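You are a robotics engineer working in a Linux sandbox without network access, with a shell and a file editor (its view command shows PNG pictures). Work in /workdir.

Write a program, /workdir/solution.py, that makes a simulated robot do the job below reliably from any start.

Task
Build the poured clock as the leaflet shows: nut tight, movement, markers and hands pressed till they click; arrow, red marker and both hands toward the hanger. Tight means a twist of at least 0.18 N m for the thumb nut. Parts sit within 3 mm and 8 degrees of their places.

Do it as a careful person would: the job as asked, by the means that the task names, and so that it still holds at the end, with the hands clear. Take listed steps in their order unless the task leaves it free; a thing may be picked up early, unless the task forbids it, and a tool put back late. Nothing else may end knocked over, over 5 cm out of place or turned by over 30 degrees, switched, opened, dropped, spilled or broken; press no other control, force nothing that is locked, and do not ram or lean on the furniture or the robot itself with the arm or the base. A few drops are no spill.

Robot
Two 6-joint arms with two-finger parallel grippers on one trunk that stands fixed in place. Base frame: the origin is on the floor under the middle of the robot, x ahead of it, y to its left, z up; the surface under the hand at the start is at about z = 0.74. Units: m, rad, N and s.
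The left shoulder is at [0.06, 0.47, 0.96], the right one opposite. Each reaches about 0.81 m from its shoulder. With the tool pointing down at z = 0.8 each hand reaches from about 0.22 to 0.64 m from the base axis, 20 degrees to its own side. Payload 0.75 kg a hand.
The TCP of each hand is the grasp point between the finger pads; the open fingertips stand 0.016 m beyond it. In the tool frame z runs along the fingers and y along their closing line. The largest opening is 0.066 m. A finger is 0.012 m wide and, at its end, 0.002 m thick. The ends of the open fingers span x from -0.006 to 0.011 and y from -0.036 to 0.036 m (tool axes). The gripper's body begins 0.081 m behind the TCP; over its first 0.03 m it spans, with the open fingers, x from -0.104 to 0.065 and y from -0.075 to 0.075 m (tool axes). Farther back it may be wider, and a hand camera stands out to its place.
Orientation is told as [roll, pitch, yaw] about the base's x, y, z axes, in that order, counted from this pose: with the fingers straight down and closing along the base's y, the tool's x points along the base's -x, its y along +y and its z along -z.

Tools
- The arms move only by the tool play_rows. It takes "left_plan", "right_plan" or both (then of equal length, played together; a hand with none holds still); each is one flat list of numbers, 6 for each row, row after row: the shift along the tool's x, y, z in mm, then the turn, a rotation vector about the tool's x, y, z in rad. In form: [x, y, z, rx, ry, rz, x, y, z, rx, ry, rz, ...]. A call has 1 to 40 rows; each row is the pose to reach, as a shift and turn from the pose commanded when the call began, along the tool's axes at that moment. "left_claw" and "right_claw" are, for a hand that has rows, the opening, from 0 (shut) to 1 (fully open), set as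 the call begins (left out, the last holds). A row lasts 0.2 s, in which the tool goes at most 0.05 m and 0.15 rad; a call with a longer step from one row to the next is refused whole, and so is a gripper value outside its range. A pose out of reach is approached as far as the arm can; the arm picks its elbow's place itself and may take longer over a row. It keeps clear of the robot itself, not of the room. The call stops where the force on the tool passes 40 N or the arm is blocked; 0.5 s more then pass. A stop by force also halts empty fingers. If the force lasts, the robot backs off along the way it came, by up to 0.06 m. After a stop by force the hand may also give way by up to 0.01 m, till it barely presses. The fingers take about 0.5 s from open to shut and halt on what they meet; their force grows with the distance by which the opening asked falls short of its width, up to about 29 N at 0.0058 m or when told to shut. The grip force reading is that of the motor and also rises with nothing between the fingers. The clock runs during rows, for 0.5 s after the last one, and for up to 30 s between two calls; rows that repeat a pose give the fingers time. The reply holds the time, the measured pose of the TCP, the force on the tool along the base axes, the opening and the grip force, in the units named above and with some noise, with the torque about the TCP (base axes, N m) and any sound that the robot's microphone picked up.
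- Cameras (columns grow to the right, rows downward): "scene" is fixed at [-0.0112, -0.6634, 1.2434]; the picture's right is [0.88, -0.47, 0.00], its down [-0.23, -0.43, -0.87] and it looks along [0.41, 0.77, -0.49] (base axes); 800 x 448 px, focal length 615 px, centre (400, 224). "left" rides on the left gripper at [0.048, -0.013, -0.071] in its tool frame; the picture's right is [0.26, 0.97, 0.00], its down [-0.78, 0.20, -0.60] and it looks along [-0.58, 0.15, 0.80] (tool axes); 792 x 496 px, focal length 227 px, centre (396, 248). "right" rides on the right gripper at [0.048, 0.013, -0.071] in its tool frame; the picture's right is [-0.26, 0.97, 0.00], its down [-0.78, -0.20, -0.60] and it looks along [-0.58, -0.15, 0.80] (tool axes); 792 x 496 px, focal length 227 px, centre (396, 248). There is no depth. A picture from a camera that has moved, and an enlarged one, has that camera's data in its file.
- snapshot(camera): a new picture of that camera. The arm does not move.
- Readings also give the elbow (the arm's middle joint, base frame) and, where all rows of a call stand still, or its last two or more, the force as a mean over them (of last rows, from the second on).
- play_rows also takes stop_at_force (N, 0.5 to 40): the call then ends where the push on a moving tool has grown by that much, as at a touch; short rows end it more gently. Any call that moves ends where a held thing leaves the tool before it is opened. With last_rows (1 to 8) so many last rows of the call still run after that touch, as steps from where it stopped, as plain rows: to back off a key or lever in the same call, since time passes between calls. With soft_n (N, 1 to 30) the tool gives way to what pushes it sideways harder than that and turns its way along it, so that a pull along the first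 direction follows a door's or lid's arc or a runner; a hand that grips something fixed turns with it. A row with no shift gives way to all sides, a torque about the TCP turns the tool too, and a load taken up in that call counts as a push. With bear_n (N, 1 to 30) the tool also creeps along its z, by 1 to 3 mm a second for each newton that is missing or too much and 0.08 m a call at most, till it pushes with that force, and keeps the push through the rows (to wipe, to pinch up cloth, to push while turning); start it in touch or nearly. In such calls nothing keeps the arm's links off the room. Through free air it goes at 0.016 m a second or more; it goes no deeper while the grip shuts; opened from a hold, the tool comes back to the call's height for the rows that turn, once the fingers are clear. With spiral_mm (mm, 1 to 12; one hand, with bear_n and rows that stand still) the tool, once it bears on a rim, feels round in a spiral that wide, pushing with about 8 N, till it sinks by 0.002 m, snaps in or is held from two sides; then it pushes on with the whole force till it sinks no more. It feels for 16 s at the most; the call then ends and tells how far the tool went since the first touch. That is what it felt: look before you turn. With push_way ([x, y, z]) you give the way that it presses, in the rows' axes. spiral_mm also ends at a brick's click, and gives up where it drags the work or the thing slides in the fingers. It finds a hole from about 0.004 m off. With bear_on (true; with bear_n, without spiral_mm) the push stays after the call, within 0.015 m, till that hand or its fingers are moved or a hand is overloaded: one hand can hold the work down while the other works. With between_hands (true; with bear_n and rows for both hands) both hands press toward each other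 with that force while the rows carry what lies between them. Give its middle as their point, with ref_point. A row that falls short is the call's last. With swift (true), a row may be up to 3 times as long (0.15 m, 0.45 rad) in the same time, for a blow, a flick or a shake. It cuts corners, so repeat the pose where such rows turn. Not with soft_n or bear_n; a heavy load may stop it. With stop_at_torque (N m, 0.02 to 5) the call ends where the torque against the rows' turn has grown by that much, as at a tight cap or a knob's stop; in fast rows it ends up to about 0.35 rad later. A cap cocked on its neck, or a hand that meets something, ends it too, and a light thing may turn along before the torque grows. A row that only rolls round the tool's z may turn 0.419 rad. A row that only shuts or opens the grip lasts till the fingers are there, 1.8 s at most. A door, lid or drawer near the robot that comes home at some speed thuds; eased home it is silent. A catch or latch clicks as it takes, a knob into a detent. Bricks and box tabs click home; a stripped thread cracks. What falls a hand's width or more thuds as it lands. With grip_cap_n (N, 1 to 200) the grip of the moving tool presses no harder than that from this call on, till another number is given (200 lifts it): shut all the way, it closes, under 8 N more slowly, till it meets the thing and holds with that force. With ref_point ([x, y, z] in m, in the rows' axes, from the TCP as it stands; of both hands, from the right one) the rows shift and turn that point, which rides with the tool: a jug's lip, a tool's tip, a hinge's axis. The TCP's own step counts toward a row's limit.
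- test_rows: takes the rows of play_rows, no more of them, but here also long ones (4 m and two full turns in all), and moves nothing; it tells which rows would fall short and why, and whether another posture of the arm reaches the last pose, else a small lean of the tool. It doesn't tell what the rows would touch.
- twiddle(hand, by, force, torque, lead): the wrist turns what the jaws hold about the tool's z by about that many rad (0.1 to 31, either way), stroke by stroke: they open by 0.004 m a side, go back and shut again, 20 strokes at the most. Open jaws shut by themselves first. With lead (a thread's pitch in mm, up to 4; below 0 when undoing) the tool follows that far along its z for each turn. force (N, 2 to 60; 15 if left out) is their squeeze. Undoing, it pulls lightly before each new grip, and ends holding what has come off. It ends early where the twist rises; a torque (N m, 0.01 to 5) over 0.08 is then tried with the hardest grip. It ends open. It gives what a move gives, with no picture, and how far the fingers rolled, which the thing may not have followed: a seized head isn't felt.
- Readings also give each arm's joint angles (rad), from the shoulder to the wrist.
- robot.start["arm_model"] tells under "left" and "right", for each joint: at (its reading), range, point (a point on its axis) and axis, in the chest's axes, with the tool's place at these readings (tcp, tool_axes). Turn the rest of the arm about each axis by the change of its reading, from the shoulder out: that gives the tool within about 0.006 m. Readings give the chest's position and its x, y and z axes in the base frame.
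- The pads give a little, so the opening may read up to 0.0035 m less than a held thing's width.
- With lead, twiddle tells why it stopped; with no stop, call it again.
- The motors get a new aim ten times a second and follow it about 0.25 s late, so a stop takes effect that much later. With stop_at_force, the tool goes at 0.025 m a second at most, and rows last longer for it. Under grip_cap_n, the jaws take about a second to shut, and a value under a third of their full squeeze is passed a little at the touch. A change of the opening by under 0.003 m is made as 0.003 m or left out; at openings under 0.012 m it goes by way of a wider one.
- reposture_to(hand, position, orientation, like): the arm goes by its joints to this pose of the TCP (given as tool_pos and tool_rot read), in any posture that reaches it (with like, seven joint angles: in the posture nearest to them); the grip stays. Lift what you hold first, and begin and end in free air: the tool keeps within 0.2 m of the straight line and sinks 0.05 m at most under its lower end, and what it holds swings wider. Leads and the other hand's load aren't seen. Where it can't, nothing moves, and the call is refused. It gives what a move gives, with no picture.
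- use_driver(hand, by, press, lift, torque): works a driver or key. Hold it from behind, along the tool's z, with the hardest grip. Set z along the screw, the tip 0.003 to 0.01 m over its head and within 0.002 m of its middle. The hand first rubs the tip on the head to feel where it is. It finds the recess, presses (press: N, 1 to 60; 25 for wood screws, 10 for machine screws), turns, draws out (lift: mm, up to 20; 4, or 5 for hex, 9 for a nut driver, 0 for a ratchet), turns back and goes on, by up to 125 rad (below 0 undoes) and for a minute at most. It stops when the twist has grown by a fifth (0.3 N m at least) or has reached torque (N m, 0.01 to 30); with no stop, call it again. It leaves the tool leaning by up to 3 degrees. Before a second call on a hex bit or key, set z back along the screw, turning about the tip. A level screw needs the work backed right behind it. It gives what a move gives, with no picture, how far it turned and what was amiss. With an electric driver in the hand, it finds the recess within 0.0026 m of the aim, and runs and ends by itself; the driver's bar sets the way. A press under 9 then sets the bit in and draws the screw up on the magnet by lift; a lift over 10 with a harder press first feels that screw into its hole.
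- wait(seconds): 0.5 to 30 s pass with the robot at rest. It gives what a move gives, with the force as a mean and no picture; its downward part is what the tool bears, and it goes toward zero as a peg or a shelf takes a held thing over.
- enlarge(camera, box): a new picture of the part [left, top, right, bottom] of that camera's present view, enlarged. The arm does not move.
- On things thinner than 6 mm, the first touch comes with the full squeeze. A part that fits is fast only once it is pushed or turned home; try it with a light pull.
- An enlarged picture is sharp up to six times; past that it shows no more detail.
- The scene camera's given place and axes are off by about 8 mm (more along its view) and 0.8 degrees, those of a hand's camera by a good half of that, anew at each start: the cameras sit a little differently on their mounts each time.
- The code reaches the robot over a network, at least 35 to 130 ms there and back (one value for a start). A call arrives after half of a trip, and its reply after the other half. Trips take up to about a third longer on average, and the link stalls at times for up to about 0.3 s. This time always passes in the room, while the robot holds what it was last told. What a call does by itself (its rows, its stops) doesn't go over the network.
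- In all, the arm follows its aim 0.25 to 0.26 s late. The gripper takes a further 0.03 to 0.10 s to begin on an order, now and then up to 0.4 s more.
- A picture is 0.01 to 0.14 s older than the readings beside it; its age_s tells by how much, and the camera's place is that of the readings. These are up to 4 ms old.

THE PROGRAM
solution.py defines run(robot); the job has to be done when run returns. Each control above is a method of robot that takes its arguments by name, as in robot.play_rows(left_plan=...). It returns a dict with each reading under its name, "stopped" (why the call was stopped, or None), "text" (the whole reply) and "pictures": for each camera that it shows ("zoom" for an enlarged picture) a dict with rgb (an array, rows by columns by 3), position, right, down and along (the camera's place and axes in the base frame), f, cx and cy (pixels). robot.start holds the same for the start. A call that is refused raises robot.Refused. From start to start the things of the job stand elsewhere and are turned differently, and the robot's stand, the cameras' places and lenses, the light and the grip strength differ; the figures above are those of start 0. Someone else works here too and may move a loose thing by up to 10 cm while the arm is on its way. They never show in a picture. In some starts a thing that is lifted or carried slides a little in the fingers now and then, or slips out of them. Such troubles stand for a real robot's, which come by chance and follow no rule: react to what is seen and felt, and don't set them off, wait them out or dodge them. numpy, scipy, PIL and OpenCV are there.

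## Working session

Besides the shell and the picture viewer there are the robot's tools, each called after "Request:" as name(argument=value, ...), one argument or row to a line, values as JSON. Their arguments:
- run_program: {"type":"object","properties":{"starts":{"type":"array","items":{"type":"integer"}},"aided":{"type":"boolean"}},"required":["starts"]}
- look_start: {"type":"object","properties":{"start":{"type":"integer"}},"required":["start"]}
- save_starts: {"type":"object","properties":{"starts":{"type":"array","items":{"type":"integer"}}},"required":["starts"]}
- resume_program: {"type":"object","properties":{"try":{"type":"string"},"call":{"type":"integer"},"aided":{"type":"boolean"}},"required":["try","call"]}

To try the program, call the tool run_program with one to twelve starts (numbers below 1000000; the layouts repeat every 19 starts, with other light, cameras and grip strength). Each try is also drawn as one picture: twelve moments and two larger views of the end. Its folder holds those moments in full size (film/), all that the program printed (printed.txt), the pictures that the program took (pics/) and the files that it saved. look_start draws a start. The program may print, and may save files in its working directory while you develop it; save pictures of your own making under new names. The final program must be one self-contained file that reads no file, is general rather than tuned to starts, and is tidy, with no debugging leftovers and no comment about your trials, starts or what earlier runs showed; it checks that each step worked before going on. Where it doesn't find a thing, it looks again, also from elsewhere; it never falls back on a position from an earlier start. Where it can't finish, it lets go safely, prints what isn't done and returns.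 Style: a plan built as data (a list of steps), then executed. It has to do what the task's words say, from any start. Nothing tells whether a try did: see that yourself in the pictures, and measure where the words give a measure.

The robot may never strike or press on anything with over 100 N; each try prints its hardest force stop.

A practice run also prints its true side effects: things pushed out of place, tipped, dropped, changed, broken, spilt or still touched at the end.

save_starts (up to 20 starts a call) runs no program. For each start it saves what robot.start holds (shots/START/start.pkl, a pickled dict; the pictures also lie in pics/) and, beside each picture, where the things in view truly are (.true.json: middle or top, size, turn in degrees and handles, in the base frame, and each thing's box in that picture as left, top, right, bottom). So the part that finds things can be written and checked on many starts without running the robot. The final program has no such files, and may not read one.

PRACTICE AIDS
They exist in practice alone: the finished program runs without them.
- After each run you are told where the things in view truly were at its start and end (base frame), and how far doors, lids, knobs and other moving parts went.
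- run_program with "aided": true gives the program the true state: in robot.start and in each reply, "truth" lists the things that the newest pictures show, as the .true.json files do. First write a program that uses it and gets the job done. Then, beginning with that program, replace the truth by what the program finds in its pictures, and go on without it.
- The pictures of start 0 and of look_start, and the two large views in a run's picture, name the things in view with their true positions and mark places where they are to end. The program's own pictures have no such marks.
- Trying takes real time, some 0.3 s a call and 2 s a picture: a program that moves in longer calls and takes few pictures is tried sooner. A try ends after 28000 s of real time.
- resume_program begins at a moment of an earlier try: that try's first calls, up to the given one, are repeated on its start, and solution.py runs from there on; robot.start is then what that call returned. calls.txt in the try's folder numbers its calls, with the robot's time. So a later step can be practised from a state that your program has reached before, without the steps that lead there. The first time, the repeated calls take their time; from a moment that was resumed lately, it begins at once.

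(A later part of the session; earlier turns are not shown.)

```bash
cd /workdir && ls && wc -l src/*.py && cat src/e_arm.py
```

```text
__pycache__
an1.py
an2.py
an3.py
an4.py
an5.py
an6.py
an6b.py
an6c.py
an7.py
build.sh
dev
mont.py
pics
runs
shots
solution.py
solution_clean_v8.py
solution_clean_v9.py
src
src_v1
src_v2
src_v3
src_v4
src_v5
src_v6
src_v7
src_v8
src_v9
src_v9a
src_v9b
start0
survey.py
t1.py
t2.py
   118 src/a_geom.py
   305 src/c_view.py
   196 src/d1_dial.py
   181 src/d2_things.py
   332 src/e_arm.py
   271 src/f_cell.py
   336 src/g_steps.py
   537 src/h_parts.py
    51 src/z_plan.py
  2327 total

# ---------------------------------------------------------------- the arms

MOVING = [0, 1, 3, 4, 5, 6]
FINE = [1, 3, 4, 5]
GRIPPER_BODY = np.vstack([block((-104, 65), (-30, 30), (-81, -111)), block((-25, 25), (-75, 75), (-81, -111))]) * MM


def near_trunk(tool):
    """By how much the gripper's body comes too near to the robot's own platform."""
    corners = apply(tool, GRIPPER_BODY)
    return max(np.minimum(0.16 - corners[:, 0], 0.9 - corners[:, 2]).max(), 0.0)


class Chain:
    """The kinematics that the robot states for one arm."""

    def __init__(self, model, chest):
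        self.zero = np.array(model["at"])[MOVING]
        self.limits = np.array(model["range"])[MOVING]
        self.points = apply(chest, np.array(model["point"])[MOVING])
        axes = np.array(model["axis"])[MOVING] @ chest[:3, :3].T
        self.axes = axes / length(axes)[:, None]
        self.end = chest @ frame(Rotation.from_matrix(np.array(model["tool_axes"]).T).as_matrix(), model["tcp"])

    def forward(self, joints):
        """The tool's pose and its rates of change with the joints."""
        pose, axes, points = np.eye(4), [], []
        for axis, point, angle in zip(self.axes, self.points, joints - self.zero):
            axes.append(pose[:3, :3] @ axis)
            points.append(pose[:3, :3] @ point + pose[:3, 3])
            rotation = turn(axis * angle)
            pose = pose @ frame(rotation, point - rotation @ point)
        pose = pose @ self.end
        return pose, np.hstack([np.cross(axes, pose[:3, 3] - np.array(points)), axes]).T

    def solve(self, goal, joints):
        """Joint angles near the given ones that bring the tool to goal, and whether they do."""
        joints = joints.copy()
        for _ in range(40):
            pose, rates = self.forward(joints)
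            miss = gap(pose, goal)
            if np.abs(miss).max() < 1e-5:
                return joints, True
            step = np.linalg.solve(rates.T @ rates + 1e-5 * np.eye(6), rates.T @ miss)
            joints += step * min(1.0, 0.4 / np.abs(step).max())
            joints[2] = max(joints[2], 0.05)
        return joints, False


def read_pose(reply, side):
    rotation = Rotation.from_euler("xyz", reply[side + "_tool_rot"]).as_matrix() @ TOOL_DOWN
    return frame(rotation, reply[side + "_tool_pos"])


def picture_pose(picture):
    axes = np.array([picture["right"], picture["down"], picture["along"]]).T
    return frame(Rotation.from_matrix(axes).as_matrix(), picture["position"])


class Arm:
    """One arm: its self-calibration, its friction model and its moves, all in true room coordinates."""

    FULL_OPENING = 0.066
    STIFFNESS = np.array([43, 265, 227, 10.4, 37, 10.4])
    # Spread of the unknowns: joint offsets, shift of the arm, play between flange and fingers.
    ERROR_SPREAD = np.array([0.02] * 3 + [0.07] * 3 + [0.008] * 3 + [0.0007] * 3 + [0.005] * 3)

    def __init__(self, robot, side, link):
        start = robot.start
        self.side, self.link = side, link
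        self.chain = Chain(start["arm_model"][side], frame(np.array(start["chest axes"]).T, start["chest position"]))
        self.shoulder = self.chain.points[1]
        self.errors = np.zeros(15)
        self.sightings = []
        self.take_reading(start)
        self.mount = inverse(read_pose(start, side)) @ picture_pose(start["pictures"][side])
        self.nominal_mount = self.mount
        self.focal = start["pictures"][side]["f"]
        self.picture_size = np.array(start["pictures"][side]["rgb"].shape[1::-1])
        self.command = None
        self.droop = np.array([0, 0.042, 0.035, 0, 0, 0])
        self.wander = np.zeros(6)

    def take_reading(self, reply):
        self.joints = self.chain.solve(read_pose(reply, self.side), np.array(reply[self.side + "_joint angles"])[MOVING])[0]
        self.opening = reply[self.side + "_width"]
        self.twist = reply[self.side + "_ft_torque"][2]

    # ----- true kinematics

    def tool_at(self, joints):
        pose = self.chain.forward(joints + self.errors[:6])[0]
        return shifted(pose, self.errors[6:9]) @ nudged(np.eye(4), self.errors[9:])

    @property
    def tool(self):
        return self.tool_at(self.joints)

    def joints_for(self, tool, near):
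        flange = shifted(tool @ inverse(nudged(np.eye(4), self.errors[9:])), -self.errors[6:9])
        joints, solved = self.chain.solve(flange, near + self.errors[:6])
        return joints - self.errors[:6], solved

    def posture(self, tool):
        """Joint angles for a tool pose with the elbow up, or None if it is out of comfortable reach."""
        wrist = tool[:3, 3] - 0.2 * tool[:3, 2] - self.shoulder
        if not 0.17 < length(wrist) < 0.592 or near_trunk(tool):
            return None
        hand = np.sign(self.chain.axes[0, 2])
        swing = bearing(self.chain.points[4] - self.shoulder)
        seed = np.array([self.chain.zero[0] + hand * wrap(bearing(wrist) - swing), 0.4, 1.5, 0.0, 1.2, 0.0])
        seed[5] = gap(self.tool_at(seed), tool)[3:] @ self.chain.forward(seed)[1][3:, 5]
        joints, solved = self.joints_for(tool, seed)
        joints[5] = wrap(joints[5])
        inside = (joints > self.chain.limits[:, 0] + 0.15).all() and (joints < self.chain.limits[:, 1] - 0.15).all()
        return joints if solved and inside and joints[4] > 0.2 else None

    def learn(self, sighting, height, name):
        """Refines the calibration with a level thing at a known height; one name means one place."""
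        self.sightings.append((name, height, sighting.view.joints, sighting.local, sighting.information))
        places = {label: levelled(self.tool_at(joints) @ self.mount @ local, z) for label, z, joints, local, _ in self.sightings}
        names, places = list(places), list(places.values())
        for _ in range(4):
            size = 15 + 3 * len(names)
            normal = np.diag(np.r_[self.ERROR_SPREAD ** -2.0, np.ones(size - 15)])
            pull = np.r_[-self.errors / self.ERROR_SPREAD ** 2, np.zeros(size - 15)]
            for label, _, joints, local, information in self.sightings:
                k = names.index(label)
                flange, joint_rates = self.chain.forward(joints + self.errors[:6])
                tool = self.tool_at(joints)
                camera = tool @ self.mount
                pose = camera @ local
                from_tool = lever(pose[:3, 3] - tool[:3, 3])
                rates = np.zeros((6, size))
                rates[:, :15] = np.hstack([from_tool @ joint_rates, np.eye(6)[:, :3], from_tool @ in_axes(flange[:3, :3])])
                rates[[0, 1, 5], 15 + 3 * k + np.arange(3)] = -1
                axes = in_axes(camera[:3, :3])
                doubt = (axes @ np.linalg.inv(information + belief([50] * 6)) @ axes.T
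                         + from_tool @ np.linalg.inv(belief([0.4, 0.4, 0.4, 0.15, 0.15, 0.15])) @ from_tool.T)
                miss = gap(pose, places[k])
                weight = np.linalg.inv(doubt)
                if len(self.sightings) > 5:
                    weight /= np.sqrt(1 + miss @ weight @ miss / 20)
                normal += rates.T @ weight @ rates
                pull += rates.T @ weight @ miss
            step = np.linalg.solve(normal, pull)
            self.errors = self.errors + step[:15]
            places = [nudged(p, np.array([x, y, 0, 0, 0, a])) for p, (x, y, a) in zip(places, step[15:].reshape(-1, 3))]

    # ----- pictures

    def look(self, at=None, radius=None):
        """A picture; given a point and a radius, one enlarged around them."""
        if at is not None:
            seen = apply(inverse(self.tool @ self.mount), at)
            half = max(radius * self.focal * length(seen) / max(seen[2], 0.02) ** 2, self.picture_size[1] / 12)
            half = half * self.picture_size / self.picture_size[1]
            if seen[2] > 0.02 and half[0] < 0.42 * self.picture_size[0]:
                middle = np.clip(seen[:2] / seen[2] * self.focal + self.picture_size / 2, half, self.picture_size - half)
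                box = [int(round(v)) for v in (*(middle - half), *(middle + half))]
                return View(self.link("enlarge", camera=self.side, box=box)["pictures"]["zoom"], self)
        return View(self.link("snapshot", camera=self.side)["pictures"][self.side], self)

    # ----- moves

    def rates_at(self, joints, point):
        """How a point of the tool shifts and turns with the joints."""
        pose, rates = self.chain.forward(joints + self.errors[:6])
        return lever(pose[:3, :3] @ point) @ rates

    def sag(self, joints):
        """By how much the command must lead each joint to bear the arm's weight."""
        return self.droop * self.rates_at(joints, [0, 0, -0.2])[2]

    def band(self, joints):
        """Half the width of the band in which friction holds each joint still."""
        return np.array([4.5, 4 + 23 * abs(self.rates_at(joints, [0, 0, -0.2])[2, 1]), 10, 2.2, 2, 4]) * 0.001

    def anchor(self):
        """Gives the arm an absolute command, so that the commanded pose is known again."""
        pose = self.chain.forward(self.joints + self.sag(self.joints))[0]
        self.link("reposture_to", hand=self.side, position=pose[:3, 3].tolist(),
                  orientation=Rotation.from_matrix(pose[:3, :3] @ TOOL_DOWN).as_euler("xyz").tolist())
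        self.command, self.wander = pose, np.zeros(6)

    def play(self, poses, opening=None, **options):
        """Plays commanded poses as rows and tells whether all were in reach; after a stop the commanded pose is not known."""
        commands = [self.command]
        for pose in poses:
            before, step = commands[-1], gap(commands[-1], pose)
            count = int(max(length(step[:3]) / 0.049, length(step[3:]) / 0.148)) + 1
            commands += [nudged(before, step * (k + 1) / count) for k in range(count)]
        for first in range(1, len(commands), 40):
            steps = [in_axes(self.command[:3, :3].T) @ gap(self.command, pose) for pose in commands[first:first + 40]]
            arguments = {self.side + "_plan": (steps / np.repeat([MM, 1], 3)).ravel().tolist(), **options}
            if opening is not None:
                arguments[self.side + "_claw"] = float(np.clip(opening / self.FULL_OPENING, 0, 1))
            reply = self.link("play_rows", **arguments)
            self.command = commands[first:first + 40][-1]
            if reply["stopped"]:
                self.command = None
                raise Trouble(reply["stopped"])
            if "out of reach" in reply["text"]:
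                self.command = None
                return False
        return True

    def follow(self, path, opening=None, free=True, pause=0):
        """Drags the joints along a path against gravity and friction; those with no way to go rest mid-band.

        The motors' aim wanders as the arm moves; in free air, where the joints end tells by how much."""
        if self.command is None:
            self.anchor()
        start, commands = self.joints, [self.command]
        at, side, run, wander = start.copy(), np.zeros(6), np.zeros(6), self.wander
        for joints in path:
            moves = np.abs(joints - at) > 0.0006
            run = np.where(moves, np.abs(joints - at) + run * (np.sign(joints - at) == side), run)
            side, at = np.where(moves, np.sign(joints - at), side), np.where(moves, joints, at)
            band = self.band(at)
            aim = at + self.sag(at) + wander + side * band
            commands.append(self.chain.forward(aim)[0])
            wander = wander * np.exp(-length(gap(*commands[-2:])[:3]) / 0.06)
        if self.play(commands[1:] + commands[-1:] * pause, opening) and free:
            lead = aim - self.joints - self.sag(self.joints)
            dragged = np.where((side == 0) & (np.abs(self.joints - start) > 0.0015), 0.5 * np.sign(self.joints - start), 0)
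            sure = (side != 0) & ((len(path) < 3) | (run > 0.008))
            seen = np.clip(wander, lead - band, lead + band) - dragged * band * [1, 1, 1, 0, 0, 0]
            wander = wander + 0.6 * (np.where(sure, lead - side * band, seen) - wander)
            if len(path) > 4:
                self.droop += np.where(sure & (self.droop > 0), -0.25 * np.clip(wander, -0.006, 0.006), 0)
        self.wander = wander
        if np.abs(wander).max() > 0.02:
            self.command = None

    def path_through(self, goals, pace):
        """Joint angles, one set per row, along straight lines through the goals."""
        path, pose, joints = [], self.tool, self.joints
        for goal in goals:
            step = gap(pose, goal)
            end = self.posture(goal)
            roll = 0.0
            if end is not None and length(step[3:]) > 1.0:
                roll = end[5] - joints[5]
                roll *= np.sign(self.chain.forward(joints)[1][3:, 5] @ pose[:3, 2])
                step = gap(pose, goal @ frame(turn_z(-roll)))
            count = int(max(length(step[:3]) / pace, (length(step[3:]) + abs(roll)) / 0.125)) + 1
            for share in np.arange(1, count + 1) / count:
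                joints, solved = self.joints_for(nudged(pose, step * share) @ frame(turn_z(roll * share)), joints)
                if not solved:
                    raise Trouble(f"the {self.side} arm does not reach that far")
                path.append(joints)
            pose = goal
        return path

    def move(self, *goals, pace=0.04, **options):
        """Moves the tool along straight lines; pace is the longest step of a row."""
        path = self.path_through(goals, pace)
        self.follow(path, pause=int(pace > 0.02 and len(path) > 2), **options)

    def miss(self, goal, point):
        return gap(self.tool @ frame(place=point), goal @ frame(place=point))

    def correction(self, goal, point):
        """The joint step that brings a point of the tool to its place at the goal.

        Where they can, the shoulder and the wrist do it alone: the other joints then rest mid-band and hold still."""
        rates, miss, step = self.rates_at(self.joints, point), self.miss(goal, point), np.zeros(6)
        step[FINE] = np.linalg.solve(rates[np.ix_([0, 1, 2, 5], FINE)], miss[[0, 1, 2, 5]])
        step[5] *= abs(step[5]) > 0.004
        if length((miss - rates @ step)[3:]) > 2 * DEG:
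            return self.joints_for(goal, self.joints)[0] - self.joints
        return step

    def settle(self, goal, point, aside, height):
        """Corrects the pose till a point of the tool is that near to its place at the goal."""
        for _ in range(5):
            miss = self.miss(goal, point)
            if length(miss[:2]) < aside and abs(miss[2]) < height and length(miss[3:]) < 2.5 * DEG:
                return
            before = self.tool
            self.follow([self.joints + self.correction(goal, point)])
            if -miss[2] > height + 2 * MM and gap(self.tool, before)[2] < 0.5 * MM:
                raise Trouble("the fingers meet something on their way down")

    def line_up(self, goal, point, height, aside):
        """Hovers about that high, where lowering the shoulder alone brings a point of the tool to its place at the goal."""
        for attempt in range(9):
            miss, arc = self.miss(goal, point), self.rates_at(self.joints, point)[:3, 1]
            clear = 0.6 * height < -miss[2] < height + 5 * MM
            true = length(miss[:3] - arc * miss[2] / arc[2]) < aside * (1 + attempt / 12)
            if clear and true and abs(miss[5]) < 0.7 * DEG and length(miss[3:]) < 2.5 * DEG:
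                return
            step = self.correction(goal, point)
            step[1] += height / arc[2]
            step[1] *= not (clear and abs(step[1]) < 0.007)
            self.follow([self.joints + step])

    def lower(self, goal, point, beyond):
        """Lowers a point of the tool to beyond its height at the goal, by the shoulder alone."""
        drop = apply(goal, point)[2] - beyond - apply(self.tool, point)[2]
        step = np.eye(6)[1] * drop / self.rates_at(self.joints, point)[2, 1]
        self.follow([self.joints + step / 2, self.joints + step], free=False)

    def push(self, point, *forces, toward=None, opening=None):
        """Bears straight down with a point of the tool, with one force after another; the last one stays.

        Given a pose toward which to slide, the wrist urges the point that way."""
        if self.command is None:
            self.anchor()
        rates, rest = self.rates_at(self.joints, point), self.joints + self.sag(self.joints) + self.wander
        if toward is not None:
            rest[3:5] += 1.5 * np.linalg.solve(rates[:2, 3:5], self.miss(toward, point)[:2])
        bends = np.outer(forces, -rates[2] / self.STIFFNESS)
        bends[:, 1] += self.band(self.joints)[1] * np.tanh(bends[:, 1] / 0.004)
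        self.play([self.chain.forward(rest + bend)[0] for bend in bends], opening)

    def roll(self, angle, pace=0.41, **options):
        """Turns the last joint alone, clockwise as the camera sees it; tells whether it was stopped."""
        if self.command is None:
            self.anchor()
        count = int(abs(angle) / pace) + 1
        rows = [v for k in range(count) for v in (0.0, 0.0, 0.0, 0.0, 0.0, float(angle * (k + 1) / count))]
        stopped = bool(self.link("play_rows", **{self.side + "_plan": rows}, **options)["stopped"])
        self.command = None if stopped else self.command @ frame(turn_z(angle))
        return stopped

    def grip(self, opening, **options):
        if self.command is None:
            self.anchor()
        self.play([self.command], opening, **options)
```

```bash
cd /workdir && cat src/h_parts.py
```

```text
# ---------------------------------------------------------------- finding and taking the small parts

LEAFLET = 0.62
CENTRE = np.zeros(3)
ANGLES = np.arange(-110, 111, 10) * DEG
PITCHES = np.arange(0, 49, 4) * DEG
# A hand's hub has eight flats, at these angles from its blade; held anywhere else, it rolls in the fingers.
FLATS = np.arange(-157.5, 180, 45) * DEG


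def survey(cell, spot, sought):
    """Looks down on a spot and notes the loose parts that lie round it, on the table or on the dial."""
    for arm in (cell.right, cell.left):
        try:
            pose = viewing_pose(arm, spot, 0.3, -0.6 * outward(arm, spot))
            break
        except Trouble:
            continue
    else:
        return
    travel(cell.use(arm), pose, opening=arm.FULL_OPENING)
    view, middle = arm.look(spot, 0.14), cell.dial[:3, 3]
    fallen = sought if cell.setbacks and not sought.pointed else None
    found = [(kind, pose) for kind, pose in parts_in(view, KINDS, spot, 0.2, fallen) if not hides(cell.dial, view, pose[:3, 3])]
    if length(spot[:2] - middle[:2]) < 0.2 and cell.setbacks:
        found += [(kind, pose) for kind, pose in parts_in(view, KINDS, middle, 0.11, fallen) if loose_on_dial(cell, pose)]
    for kind, pose in found:
        forget(cell, pose)
        cell.parts.append((kind, pose))


def loose_on_dial(cell, pose):
    place = apply(inverse(cell.dial), pose[:3, 3])
    mounts = np.array([CENTRE, *cell.filled])
    return length(place[:2]) < DIAL_RADIUS and length(mounts[:, :2] - place[:2]).min() > 6 * MM


def hides(dial, view, point):
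    """Whether a point on the table is behind the dial, so that what is seen there stands on the dial."""
    return length(view.on_plane(view.project(point), dial[2, 3]) - dial[:3, 3]) < DIAL_RADIUS


def forget(cell, pose):
    cell.parts = [(kind, other) for kind, other in cell.parts if length((other - pose)[:2, 3]) > 14 * MM]


def is_real(cell, kind, pose):
    """Tells a part near the leaflet from a printed one by a look from another side."""
    if pose[0, 3] < LEAFLET - 0.06:
        return True
    arm = cell.use(cell.right)
    try:
        travel(arm, viewing_pose(arm, pose[:3, 3], 0.25, 0.0, 50 * DEG))
    except Trouble:
        return False
    view = arm.look(pose[:3, 3], 0.05)
    return bool(kind.fit_fallen(view, apply(pose, kind.height / 2 * UP)) if tilt(pose) else kind.fit(view, pose, 5 * MM))


def find_part(cell, kind):
    """The pose of a loose part of that kind; if none is known, one spot after another is searched."""
    for _ in range(len(cell.spots) + 1):
        known = [pose for other, pose in cell.parts if other is kind]
        for pose in sorted(known, key=lambda pose: length((pose - cell.dial)[:2, 3]) - tilt(pose)):
            if is_real(cell, kind, pose):
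                return pose
            forget(cell, pose)
        cell.spots.append(cell.spots.pop(0))
        survey(cell, cell.spots[-1], kind)
    raise Trouble(f"no {kind.name} is to be found")


def strain(arm, point, angle, pitch):
    """How awkward it is for the arm to work at a point with the fingers so."""
    tool = hand_pose(point, angle, pitch)
    wrist = tool[:3, 3] - 0.2 * tool[:3, 2] - arm.shoulder
    reach = max(length(wrist), length(wrist + 0.08 * UP))
    overhang = 0.104 * np.cos(pitch) - 0.097 * np.sin(pitch)
    if reach > 0.588 or abs(wrap(angle)) > 110 * DEG or overhang > max(LEAFLET - point[0], 0.065):
        return np.inf
    slope = np.arcsin(wrist[2] / length(wrist)) - np.arccos(length(wrist) / 0.606)
    bend = np.arccos((np.cos(slope) * way(bearing(wrist)) + np.sin(slope) * UP) @ tool[:3, 2])
    return (max(reach - 0.555, 0) / 0.02 + (max(0.55 - bend, 0) / 0.12) ** 2 + near_trunk(shifted(tool, [-0.025, 0, 0])) / 0.015
            + (wrap(angle - bearing(wrist)) / 1.5) ** 2 * (0.3 + 2 * abs(np.sin(pitch))))


def retry_cost(cell, deed, arm, angle):
    """Ways of turning the fingers that were tried for a deed in this step count as dearer."""
    return sum(2 * np.cos(angle - other) ** 8 for *who, other in cell.turns if who == [deed, arm.side])


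def crowding(cell, kind, point, angle):
    """How much other loose parts stand in the way of the fingers that open round a part."""
    cost = 0.0
    for other, pose in cell.parts:
        along, across = np.abs(turn_z(-angle) @ (pose[:3, 3] - point))[:2]
        room = np.hypot(max(along - 8 * MM, 0), max(abs(across - kind.radius - 6 * MM) - 6 * MM, 0)) - other.radius
        cost += np.clip(1 - room / (2 * MM), 0, 2.5) ** 2 * (np.hypot(along, across) > 10 * MM)
    return cost


class Hold:
    """The easiest way for an arm to take a part from one pose to another with its fingers at a given pitch."""

    def __init__(self, cell, arm, pitch, kind, start, end, view):
        def at_start(angle):
            point = start[:3, 3]
            return strain(arm, point, angle, pitch) + retry_cost(cell, "pick", arm, angle) + crowding(cell, kind, point, angle)

        def at_end(angle):
            blind = 0.0 if view is None else max(abs(wrap(angle - view)) - 75 * DEG, 0) / (35 * DEG)
            return strain(arm, end[:3, 3], angle, pitch) + blind ** 2

        def over_blade(angle):
            return kind.pointed * 3.0 * (np.cos(angle - heading(start)) < 0.7)

        self.arm, self.pitch, self.kind = arm, pitch, kind
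        if kind.pointed:
            swing = wrap(heading(end) - heading(start))
            self.first = min(heading(start) + FLATS, key=lambda a: at_start(a) + at_end(a + swing) + over_blade(a))
            self.last = self.first + swing
        else:
            self.last = min(ANGLES, key=at_end)
            self.first = min(ANGLES, key=lambda a: at_start(a) + 0.3 * abs(a - self.last))
        self.twist = self.first - heading(start) if kind.pointed else 0.0
        self.cost = at_start(self.first) + at_end(self.last) + over_blade(self.first) + (pitch / (22 * DEG)) ** 2

    def turned(self, pose, angle):
        """A round part counts as pointing the way the fingers do."""
        return pose if self.kind.pointed else pose @ frame(turn_z(angle - heading(pose)))

    def at(self, place):
        return self.turned(place, self.last)

    def grasp(self, pose):
        height = self.kind.grip + 3 * MM * abs(np.sin(self.pitch))
        return hand_pose(pose[:3, 3] + height * UP, heading(pose) + self.twist, self.pitch)


def plan_hold(cell, arms, kind, start, end, view=None):
    """The easiest hold of all; view is the way in which the camera had best look at the end."""
    return min((Hold(cell, arm, pitch, kind, start, end, view) for arm in arms for pitch in PITCHES), key=lambda hold: hold.cost)


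def pick(cell, hold, guess):
    arm, kind = cell.use(hold.arm), hold.kind

    def locate(guess):
        view = arm.look(guess[:3, 3], 0.04)
        starts = [raised(guess, lift * MM) for lift in (0, -5, 5)]
        for seen in filter(None, (kind.fit(view, start, 4 * MM) for start in starts)):
            return hold.turned(level_at(seen.pose), hold.first)
        for _, pose in (part for start in starts for part in parts_in(view, [kind], start[:3, 3], 0.03)):
            return hold.turned(pose, hold.first)
        cell.doubts.append(guess)
        raise Trouble(f"the {kind.name} is no longer where it was")

    forget(cell, guess)
    cell.last_seen = guess
    cell.turns.append(("pick", arm.side, hold.first))
    pose = approach(arm, hold.turned(guess, hold.first), hold.grasp, [0.022], 2 * kind.radius + 11 * MM, locate, CARRY)
    forget(cell, pose)
    take(arm, hold.grasp(pose), 2 * kind.radius, squeeze=kind.squeeze)
    cell.load = Load(arm, kind.name, kind.shape, pose)
    cell.load.taken[1, 3] = 0


def resting_place(cell):
    """A clear place on the dial's face that both arms reach."""
    return shifted(cell.dial, -0.042 * way(outward(cell.right, cell.dial[:3, 3])))


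def tip_onto_dial(cell, kind, release):
    """Turns the held part as a tool pose has it, lowers it till it touches the dial and lets go."""
    place = release @ cell.load.held
    cell.last_seen = raised(place, cell.dial[2, 3] - apply(place, kind.hull.corners)[:, 2].min())
    cell.put_down(cell.last_seen)


def turn_up(cell, kind, pose):
    """Takes a part across its axis, swings it up and lets it drop onto its foot; tells whether the arms can do so."""
    middle, stop, swing = apply(pose, kind.height / 2 * UP), resting_place(cell)[:3, 3], min(tilt(pose), 56 * DEG)

    def grasp_for(pose):
        return hand_pose(apply(pose, kind.height / 2 * UP), first, pitch) @ frame(place=2.5 * MM * UP)

    def locate(guess):
        seen = fit_placed(arm.look(guess[:3, 3], 0.04), [kind.hull], guess, [3, 3, 2, 1, 1, 2], 3 * MM)
        return seen.pose if seen.quality > 0.6 else guess

    options = []
    for arm, sense, pitch, last in itertools.product(cell.arms, (1, -1), np.arange(-24, 41, 4) * DEG, ANGLES):
        first, end = bearing(sense * pose[:3, 2]), pitch + sense * swing
        if -25 * DEG < end < 41 * DEG:
            cost = strain(arm, middle, first, pitch) + strain(arm, stop, last, end) + 2 * (pitch ** 2 + end ** 2)
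            options.append((cost + retry_cost(cell, "swing", arm, first), arm, first, pitch, hand_pose(stop, last, end)))
    cost, arm, first, pitch, release = min(options, key=lambda option: option[0])
    if cost > 6:
        return False
    cell.turns.append(("swing", arm.side, first))
    pose = approach(cell.use(arm), pose, grasp_for, [0.022], 2 * kind.radius + 12 * MM, locate)
    take(arm, grasp_for(pose), 2 * kind.radius)
    cell.load = Load(arm, kind.name, kind.shape, pose)
    tip_onto_dial(cell, kind, release)
    return True


def turn_over(cell, kind, ring):
    """Lifts a ring off the spindle, stands it on its edge on the dial and lays it down on its other face."""
    stop = resting_place(cell)
    pairs = [[Hold(cell, arm, pitch * DEG, kind, pose, pose, None) for pitch, pose in zip(pitches, (ring, stop))]
             for arm in cell.arms for pitches in ((-40, 45), (45, -40))]
    start, end = min(pairs, key=lambda pair: pair[0].cost + pair[1].cost)
    pick(cell, start, ring)
    start.arm.move(raised(start.arm.tool, SPINDLE_TOP), pace=0.004, free=False)
    cell.load.origin = start.at(stop)
    tip_onto_dial(cell, kind, hand_pose(stop[:3, 3], end.last, end.pitch))
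    turn_up(cell, kind, cell.last_seen @ frame(TOOL_DOWN, kind.height * UP))


def push_over(cell, arm, kind, pose):
    """Pushes a part that lies on its side over onto its foot, or one that lies aslant off what it leans on."""
    middle, axis = apply(pose, kind.height / 2 * UP), pose[:3, 2]
    push = way(bearing(axis if axis[2] > 0.4 else -axis))
    if kind in RINGS and axis[2] <= 0.4:
        clear = way(bearing(middle - cell.dial[:3, 3])) - way(outward(arm, middle))
        push *= np.copysign(1, push @ clear) * cell.choose(kind.name, [1, -1], lambda sense: -sense / 2)
    corners = apply(pose, kind.hull.corners)
    behind, top = ((middle - corners) @ push).max() + 10 * MM, corners[:, 2].max() - max(0.3 * kind.radius, 3.5 * MM)
    start = shifted(arm.tool, [*(middle - behind * push)[:2], top] - apply(arm.tool, PADS))
    arm.move(raised(start, 0.02), start, pace=0.01, opening=0)
    arm.settle(start, PADS, 2 * MM, 1 * MM)
    arm.move(shifted(start, (behind + 4 * MM) * push), pace=0.003, free=False)
    arm.move(raised(arm.tool, 0.03), pace=0.02)
    cell.last_seen = level(middle + kind.radius * push)


def stand_up(cell, kind, pose):
    """Looks closely at a part that does not stand on its foot, from another side if need be, and sets it right."""
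    def effort(arm, angle, pitch):
        return strain(arm, middle, angle, pitch) + (pitch / (15 * DEG)) ** 2 + retry_cost(cell, "look", arm, angle)

    middle, cell.last_seen = apply(pose, kind.height / 2 * UP), None
    forget(cell, pose)
    for _ in range(3):
        arm, angle, pitch = min(itertools.product(cell.arms, ANGLES, PITCHES), key=lambda option: effort(*option))
        if effort(arm, angle, pitch) == np.inf:
            raise Trouble(f"the {kind.name} is out of reach")
        cell.turns.append(("look", arm.side, angle))
        travel(cell.use(arm), hand_pose(middle + 0.04 * UP, angle, pitch), opening=0.05)
        view = arm.look(middle, 0.04)
        for place in [*kind.places(Plan(view, middle, 0.035, 1.25 * MM), 0.5)[:2], middle]:
            seen = kind.fit_fallen(view, place, 0.0 if kind in RINGS else 0.08)
            if seen:
                cell.last_seen, cell.doubts = seen.pose, []
                if tilt(seen.pose) > 6 * DEG and (kind in RINGS or not turn_up(cell, kind, seen.pose)):
                    push_over(cell, arm, kind, seen.pose)
                return
    cell.doubts = []


def find_standing(cell, kind):
    """The pose of a loose part that stands on its foot; the search begins where the last one was lost.

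    A part that seemed to stand when seen from afar, but not from near, counts as aslant."""
    for _ in range(4):
        if cell.last_seen is not None:
            spot = np.array([*cell.last_seen[:2, 3], TRAY])
            cell.spots = [other for other in cell.spots if length(other - spot) > 0.03] + [spot]
            survey(cell, spot, kind)
        pose = find_part(cell, kind)
        if kind.pointed or not tilt(pose) and all(length((pose - doubt)[:2, 3]) > 6 * MM for doubt in cell.doubts):
            return pose
        stand_up(cell, kind, pose)
    raise Trouble(f"the {kind.name} has fallen over")


def has_strayed(cell):
    return length((cell.work - cell.dial)[:2, 3]) > 0.035


def see_clock(cell, view):
    """Finds the mounted dial in a picture; a clock that has been shifted far is set back before the work goes on."""
    see_dial(cell, view)
    if has_strayed(cell) and not cell.setbacks:
        raise Trouble("the clock has been shifted")


def fetch(cell, kind, place, hover, view=None):
    """Brings a part over a place on the dial; if neither arm reaches both ends, it changes hands on the dial's face."""
    start, end = find_standing(cell, kind), cell.dial @ frame(place=place)
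    hold = plan_hold(cell, cell.arms, kind, start, end, view)
    if hold.cost > 6:
        stop = resting_place(cell)
        first, second = plan_hold(cell, [cell.right], kind, start, stop), plan_hold(cell, cell.arms, kind, stop, end, view)
        if first.cost + second.cost + 2 < hold.cost:
            pick(cell, first, start)
            cell.put_down(first.at(stop))
            hold, start = second, stop
    if hold.cost == np.inf:
        forget(cell, start)
        raise Trouble(f"the {kind.name} is out of reach")
    pick(cell, hold, start)

    def look():
        """One picture tells how the part sits in the fingers and where its place is."""
        for _ in range(3):
            above = raised(hold.at(cell.dial @ frame(place=place)), hover)
            if length((cell.load.pose - above)[:3, 3]) > 10 * MM:
                travel(hold.arm, cell.load.tool_for(above), height=CARRY)
            view = hold.arm.look(apply(hold.arm.tool, [0.015, 0, TIP]), 0.045)
            cell.load.refit(view)
            see_clock(cell, view)
            seat = hold.at(cell.dial @ frame(place=place))
            if length((cell.load.pose - seat)[:2, 3]) < 10 * MM:
                return seat
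        raise Trouble("the clock does not stay in its place")
    return look


# ---------------------------------------------------------------- the spindle's parts and the markers

SPINDLE_TOP = 29.5 * MM
NUT_FLATS = 23 * MM


def come_over(cell, place):
    """Brings a hand over a place on the dial, as upright as can be, and looks at it."""
    def effort(arm, angle, pitch):
        change = min(length(apply(arm.tool, PADS) - point) / 0.15, 1) + 0.3 * abs(wrap(angle - looking(arm.tool)))
        return strain(arm, point, angle, pitch) + (pitch / (12 * DEG)) ** 2 + retry_cost(cell, "press", arm, angle) + change

    for _ in range(3):
        point = apply(cell.dial, place)
        arm, angle, pitch = min(itertools.product(cell.arms, ANGLES, PITCHES), key=lambda option: effort(*option))
        travel(cell.use(arm), hand_pose([*point[:2], CARRY], angle, pitch), height=CARRY, opening=0.035)
        view = arm.look(point, 0.055)
        see_clock(cell, view)
        if length(apply(cell.dial, place) - point) < 10 * MM:
            return view
    raise Trouble("the clock does not stay in its place")


def spot_part(cell, view, kind, place, lifts):
    """Where a part is that sits at a place on the dial, or about so much (mm) higher; None if it is not there."""
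    seats = [cell.dial @ frame(place=place + lift * MM * UP) for lift in lifts]
    fits = [fit_placed(view, shaded(kind.shape), seat, [0.8, 0.8, 3, 1, 1, 4], 2 * MM) for seat in seats]
    seen = max(fits, key=lambda fit: fit.quality)
    return seen.pose if seen.quality > 0.5 and kind.colour_fits(seen) else None


def restore_clock(cell):
    """Finds the clock again, and drags it back by its spindle if it has been shifted."""
    look_at_dial(cell)
    if has_strayed(cell):
        arm = come_over(cell, CENTRE).arm
        grasp = shifted(arm.tool, apply(cell.dial, (SPINDLE_TOP - 5 * MM) * UP) - apply(arm.tool, PADS))
        take(arm, grasp, 3.5 * MM)
        arm.move(shifted(grasp, (cell.work - cell.dial)[:3, 3] * [1, 1, 0]), pace=0.008, free=False)
        cell.let_go(arm, 0.03)
        cell.dial = level([*cell.work[:2, 3], cell.dial[2, 3]], heading(cell.dial))
        look_at_dial(cell)


def is_mounted(cell, kind, place, lifts):
    """After some trouble, tells whether the part got to its place all the same."""
    if not cell.setbacks:
        return False
    restore_clock(cell)
    return spot_part(cell, come_over(cell, place), kind, place, lifts) is not None


def slip_on(cell, kind, rest):
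    """Lets a ring down the spindle till it rests about that high over the dial; a nut that falls lower is upside down."""
    place, lifts = rest * UP, [lift for lift in (-7, 0, 3, 7, 11, 15) if rest + lift * MM >= 0]
    if not is_mounted(cell, kind, place, lifts):
        look = fetch(cell, kind, CENTRE, SPINDLE_TOP + 10 * MM)
        load, arm = cell.load, cell.load.arm
        for _ in range(5):
            seat = look()
            goal = load.tool_for(raised(seat, SPINDLE_TOP))
            arm.line_up(goal, load.point, 4 * MM, 0.6 * MM)
            arm.lower(goal, load.point, 3 * MM)
            arm.move(load.tool_for(raised(seat, max(rest - 7 * MM, 1 * MM))), pace=0.004, free=False)
            if load.height_over(seat) < max(rest + 4 * MM, 12 * MM):
                break
            arm.move(raised(arm.tool, SPINDLE_TOP + 6 * MM - load.height_over(seat)), pace=0.01)
        else:
            raise Trouble(f"the {kind.name} does not go down the spindle")
        cell.let_go(arm, load.width + 14 * MM)
    for _ in range(3):
        view = come_over(cell, place)
        ring = spot_part(cell, view, kind, place, lifts)
        if ring is None:
            raise Trouble(f"the {kind.name} is not on the spindle")
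        height = ring[2, 3] - cell.dial[2, 3]
        if height < rest - 4 * MM:
            turn_over(cell, kind, level_at(ring))
            raise Trouble(f"the {kind.name} had to be turned over")
        if height < rest + 2.5 * MM:
            return
        press_on(cell, view.arm, ring[:3, 3] + kind.height * UP, 16 * MM, 6)
    raise Trouble(f"the {kind.name} hangs on the spindle")


def look_at_nut(cell, arm, height):
    """Where the nut is on the spindle, given about how high it stands over the dial."""
    view = arm.look(cell.dial[:3, 3], 0.055)
    see_clock(cell, view)
    nut = spot_part(cell, view, NUT, height * UP, (0, 3, -3))
    if nut is None:
        raise Trouble("the nut is not on the spindle")
    return nut[:3, 3]


def press_movement_back(cell, height):
    """Presses a movement that has come loose home again, through the nut that stands about so high over the dial."""
    arm = come_over(cell, CENTRE).arm
    press_on(cell, arm, look_at_nut(cell, arm, height) + NUT.height * UP, 15 * MM, 22, 30, 38)


def tighten_nut(cell):
    """Screws the nut down in long strokes of the wrist and nips it up, pressing on it so that the case holds still."""
    arm, wound = cell.use(cell.left), 2.75

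    def over(nut, height, roll):
        pose = upright(nut + height * UP, outward(arm, nut))
        joints = arm.posture(pose)
        if joints is None:
            raise Trouble("the nut is out of reach")
        return pose @ frame(turn_z(joints[5] - roll))

    if cell.setbacks:
        restore_clock(cell)
    if cell.snaps - cell.pops < cell.fast:
        press_movement_back(cell, 11.5 * MM)
    travel(cell.use(arm), over(cell.dial[:3, 3], 0.04, wound), opening=0.042)
    nut = look_at_nut(cell, arm, 9 * MM)
    arm.move(over(nut, 3.5 * MM, wound), pace=0.012, opening=0.036)
    friction, seated = [], False
    for _ in range(20):
        height = nut[2] - cell.dial[2, 3]
        near_seat = height < 5.6 * MM
        arm.settle(over(nut, (5 if seated else 2.5) * MM, arm.joints[5]), TIPS, 1.3 * MM, (1 if seated else 1.3) * MM)
        arm.grip(0, grip_cap_n=FULL_GRIP)
        if not -1.5 * MM < arm.opening - NUT_FLATS < 4 * MM:
            raise Trouble("the fingers missed the nut")
        arm.push(TIPS, 14)
        if seated:
            if nip_up(arm, np.median(friction or [0.15]), cell.dial[2, 3] + WASHER.height):
                arm.push(TIPS, 0)
                return cell.let_go(arm, 0.036)
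        elif arm.roll(2 * wound, 0.25 if near_seat else 0.41, stop_at_torque=0.15):
            seated = near_seat
        elif not near_seat:
            friction.append(arm.twist)
        if arm.opening < NUT_FLATS - 1.5 * MM:
            raise Trouble("the nut slides out of the fingers")
        arm.push(TIPS, 0, opening=0.036)
        if not seated or arm.joints[5] < -1.5:
            arm.roll(arm.joints[5] - wound)
        nut = look_at_nut(cell, arm, max(height - 1 * MM, 4 * MM))
    raise Trouble("the nut does not get tight")


def nip_up(arm, friction, washer_top):
    """Turns the seated nut in small steps till the twist, less the wrist's friction, is well over what is asked.

    The twist counts only while the fingertips are clear of the washer, whose drag would pass for the nut's."""
    twists, narrowest = [0.0] * 5, arm.opening
    for _ in np.arange(-2.6, arm.joints[5], 0.1):
        arm.roll(0.1)
        if arm.opening < NUT_FLATS - 1.5 * MM or apply(arm.tool, TIPS)[2] < washer_top + 1.7 * MM:
            break
        twists.append(arm.twist - friction)
        narrowest = min(narrowest, arm.opening)
        slipping = arm.opening > narrowest + 0.7 * MM and max(twists) > 0.22
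        if slipping or twists[-1] > 0.34 or np.mean(twists[-2:]) > 0.29 or np.mean(twists[-6:]) > 0.24:
            return True
    return False


def press_in(cell, kind, place, mouths, hover, view=None):
    """Sets a part on its pin or shaft, lets go and presses on it till it clicks."""
    if not cell.clicked and not is_mounted(cell, kind, place, (0, 3)):
        set_in(cell, fetch(cell, kind, place, hover, view), mouths, (20, 28) if kind.pointed else ())
        cell.let_go(cell.load.arm, cell.load.width + 14 * MM, 0.03)
    for attempt in range(4):
        if cell.clicked:
            break
        if cell.pops and attempt % 2 and not kind.pointed:
            press_movement_back(cell, 4 * MM)
            continue
        view = come_over(cell, place)
        part = spot_part(cell, view, kind, place, (0, 3))
        if part is None:
            cell.last_seen = cell.dial @ frame(place=place)
            raise Trouble(f"the {kind.name} is not in its place")
        press_on(cell, view.arm, part[:3, 3] + (kind.height + 1 * MM) * UP, 9 * MM if kind is HOUR_HAND else 3 * MM, 22, 30, 38)


def press_marker(cell, kind, hour):
    pin = PINS[hour % 12]
    press_in(cell, kind, pin, [6 * MM], 13 * MM, heading(cell.dial) + bearing(pin))
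    cell.confirm_click(kind.name)
    cell.filled.append(pin)


def way_to_twelve(cell, kind, place):
    """The angle by which a hand on the spindle would have to turn to point to twelve."""
    for twist, pitch in ((0, 0), (0, 0.5), (1.4, 0.3), (-1.4, 0.3)):
        view = look_at_dial(cell, twist, pitch)
        hand, clearness = kind.aimed(view, cell.dial @ frame(place=place))
        if clearness > 2.8:
            return wrap(heading(cell.dial) - heading(hand))
    raise Trouble(f"the {kind.name} is not to be seen on the spindle")


def press_hand(cell, kind, seat, *mouths):
    """Presses a hand on and checks where it points; if that is not twelve, it is turned by its hub and pressed on again."""
    press_in(cell, kind, seat * UP, mouths, SPINDLE_TOP + 8 * MM - seat)
    amiss = way_to_twelve(cell, kind, seat * UP)
    if abs(amiss) < (4.5 + 0.35 * cell.setbacks) * DEG:
        return cell.confirm_click(kind.name)
    arm, hub, spare = cell.left, apply(cell.dial, seat * UP), np.copysign(0.2, amiss)
    angle = min(heading(cell.dial) - amiss + FLATS, key=lambda angle: abs(wrap(angle + amiss / 2 - outward(arm, hub))))
    grasp = upright(hub + 3.5 * MM * UP, angle)
    travel(arm, raised(grasp, 0.025), opening=2 * kind.radius + 14 * MM)
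    take(arm, grasp, 2 * kind.radius)
    arm.push(TIPS, 8)
    arm.roll(-amiss - spare, 0.3)
    arm.roll(spare)
    arm.push(TIPS, 0)
    press(cell, arm, TIPS, 20, 28)
    raise Trouble(f"the {kind.name} had to be turned")
```

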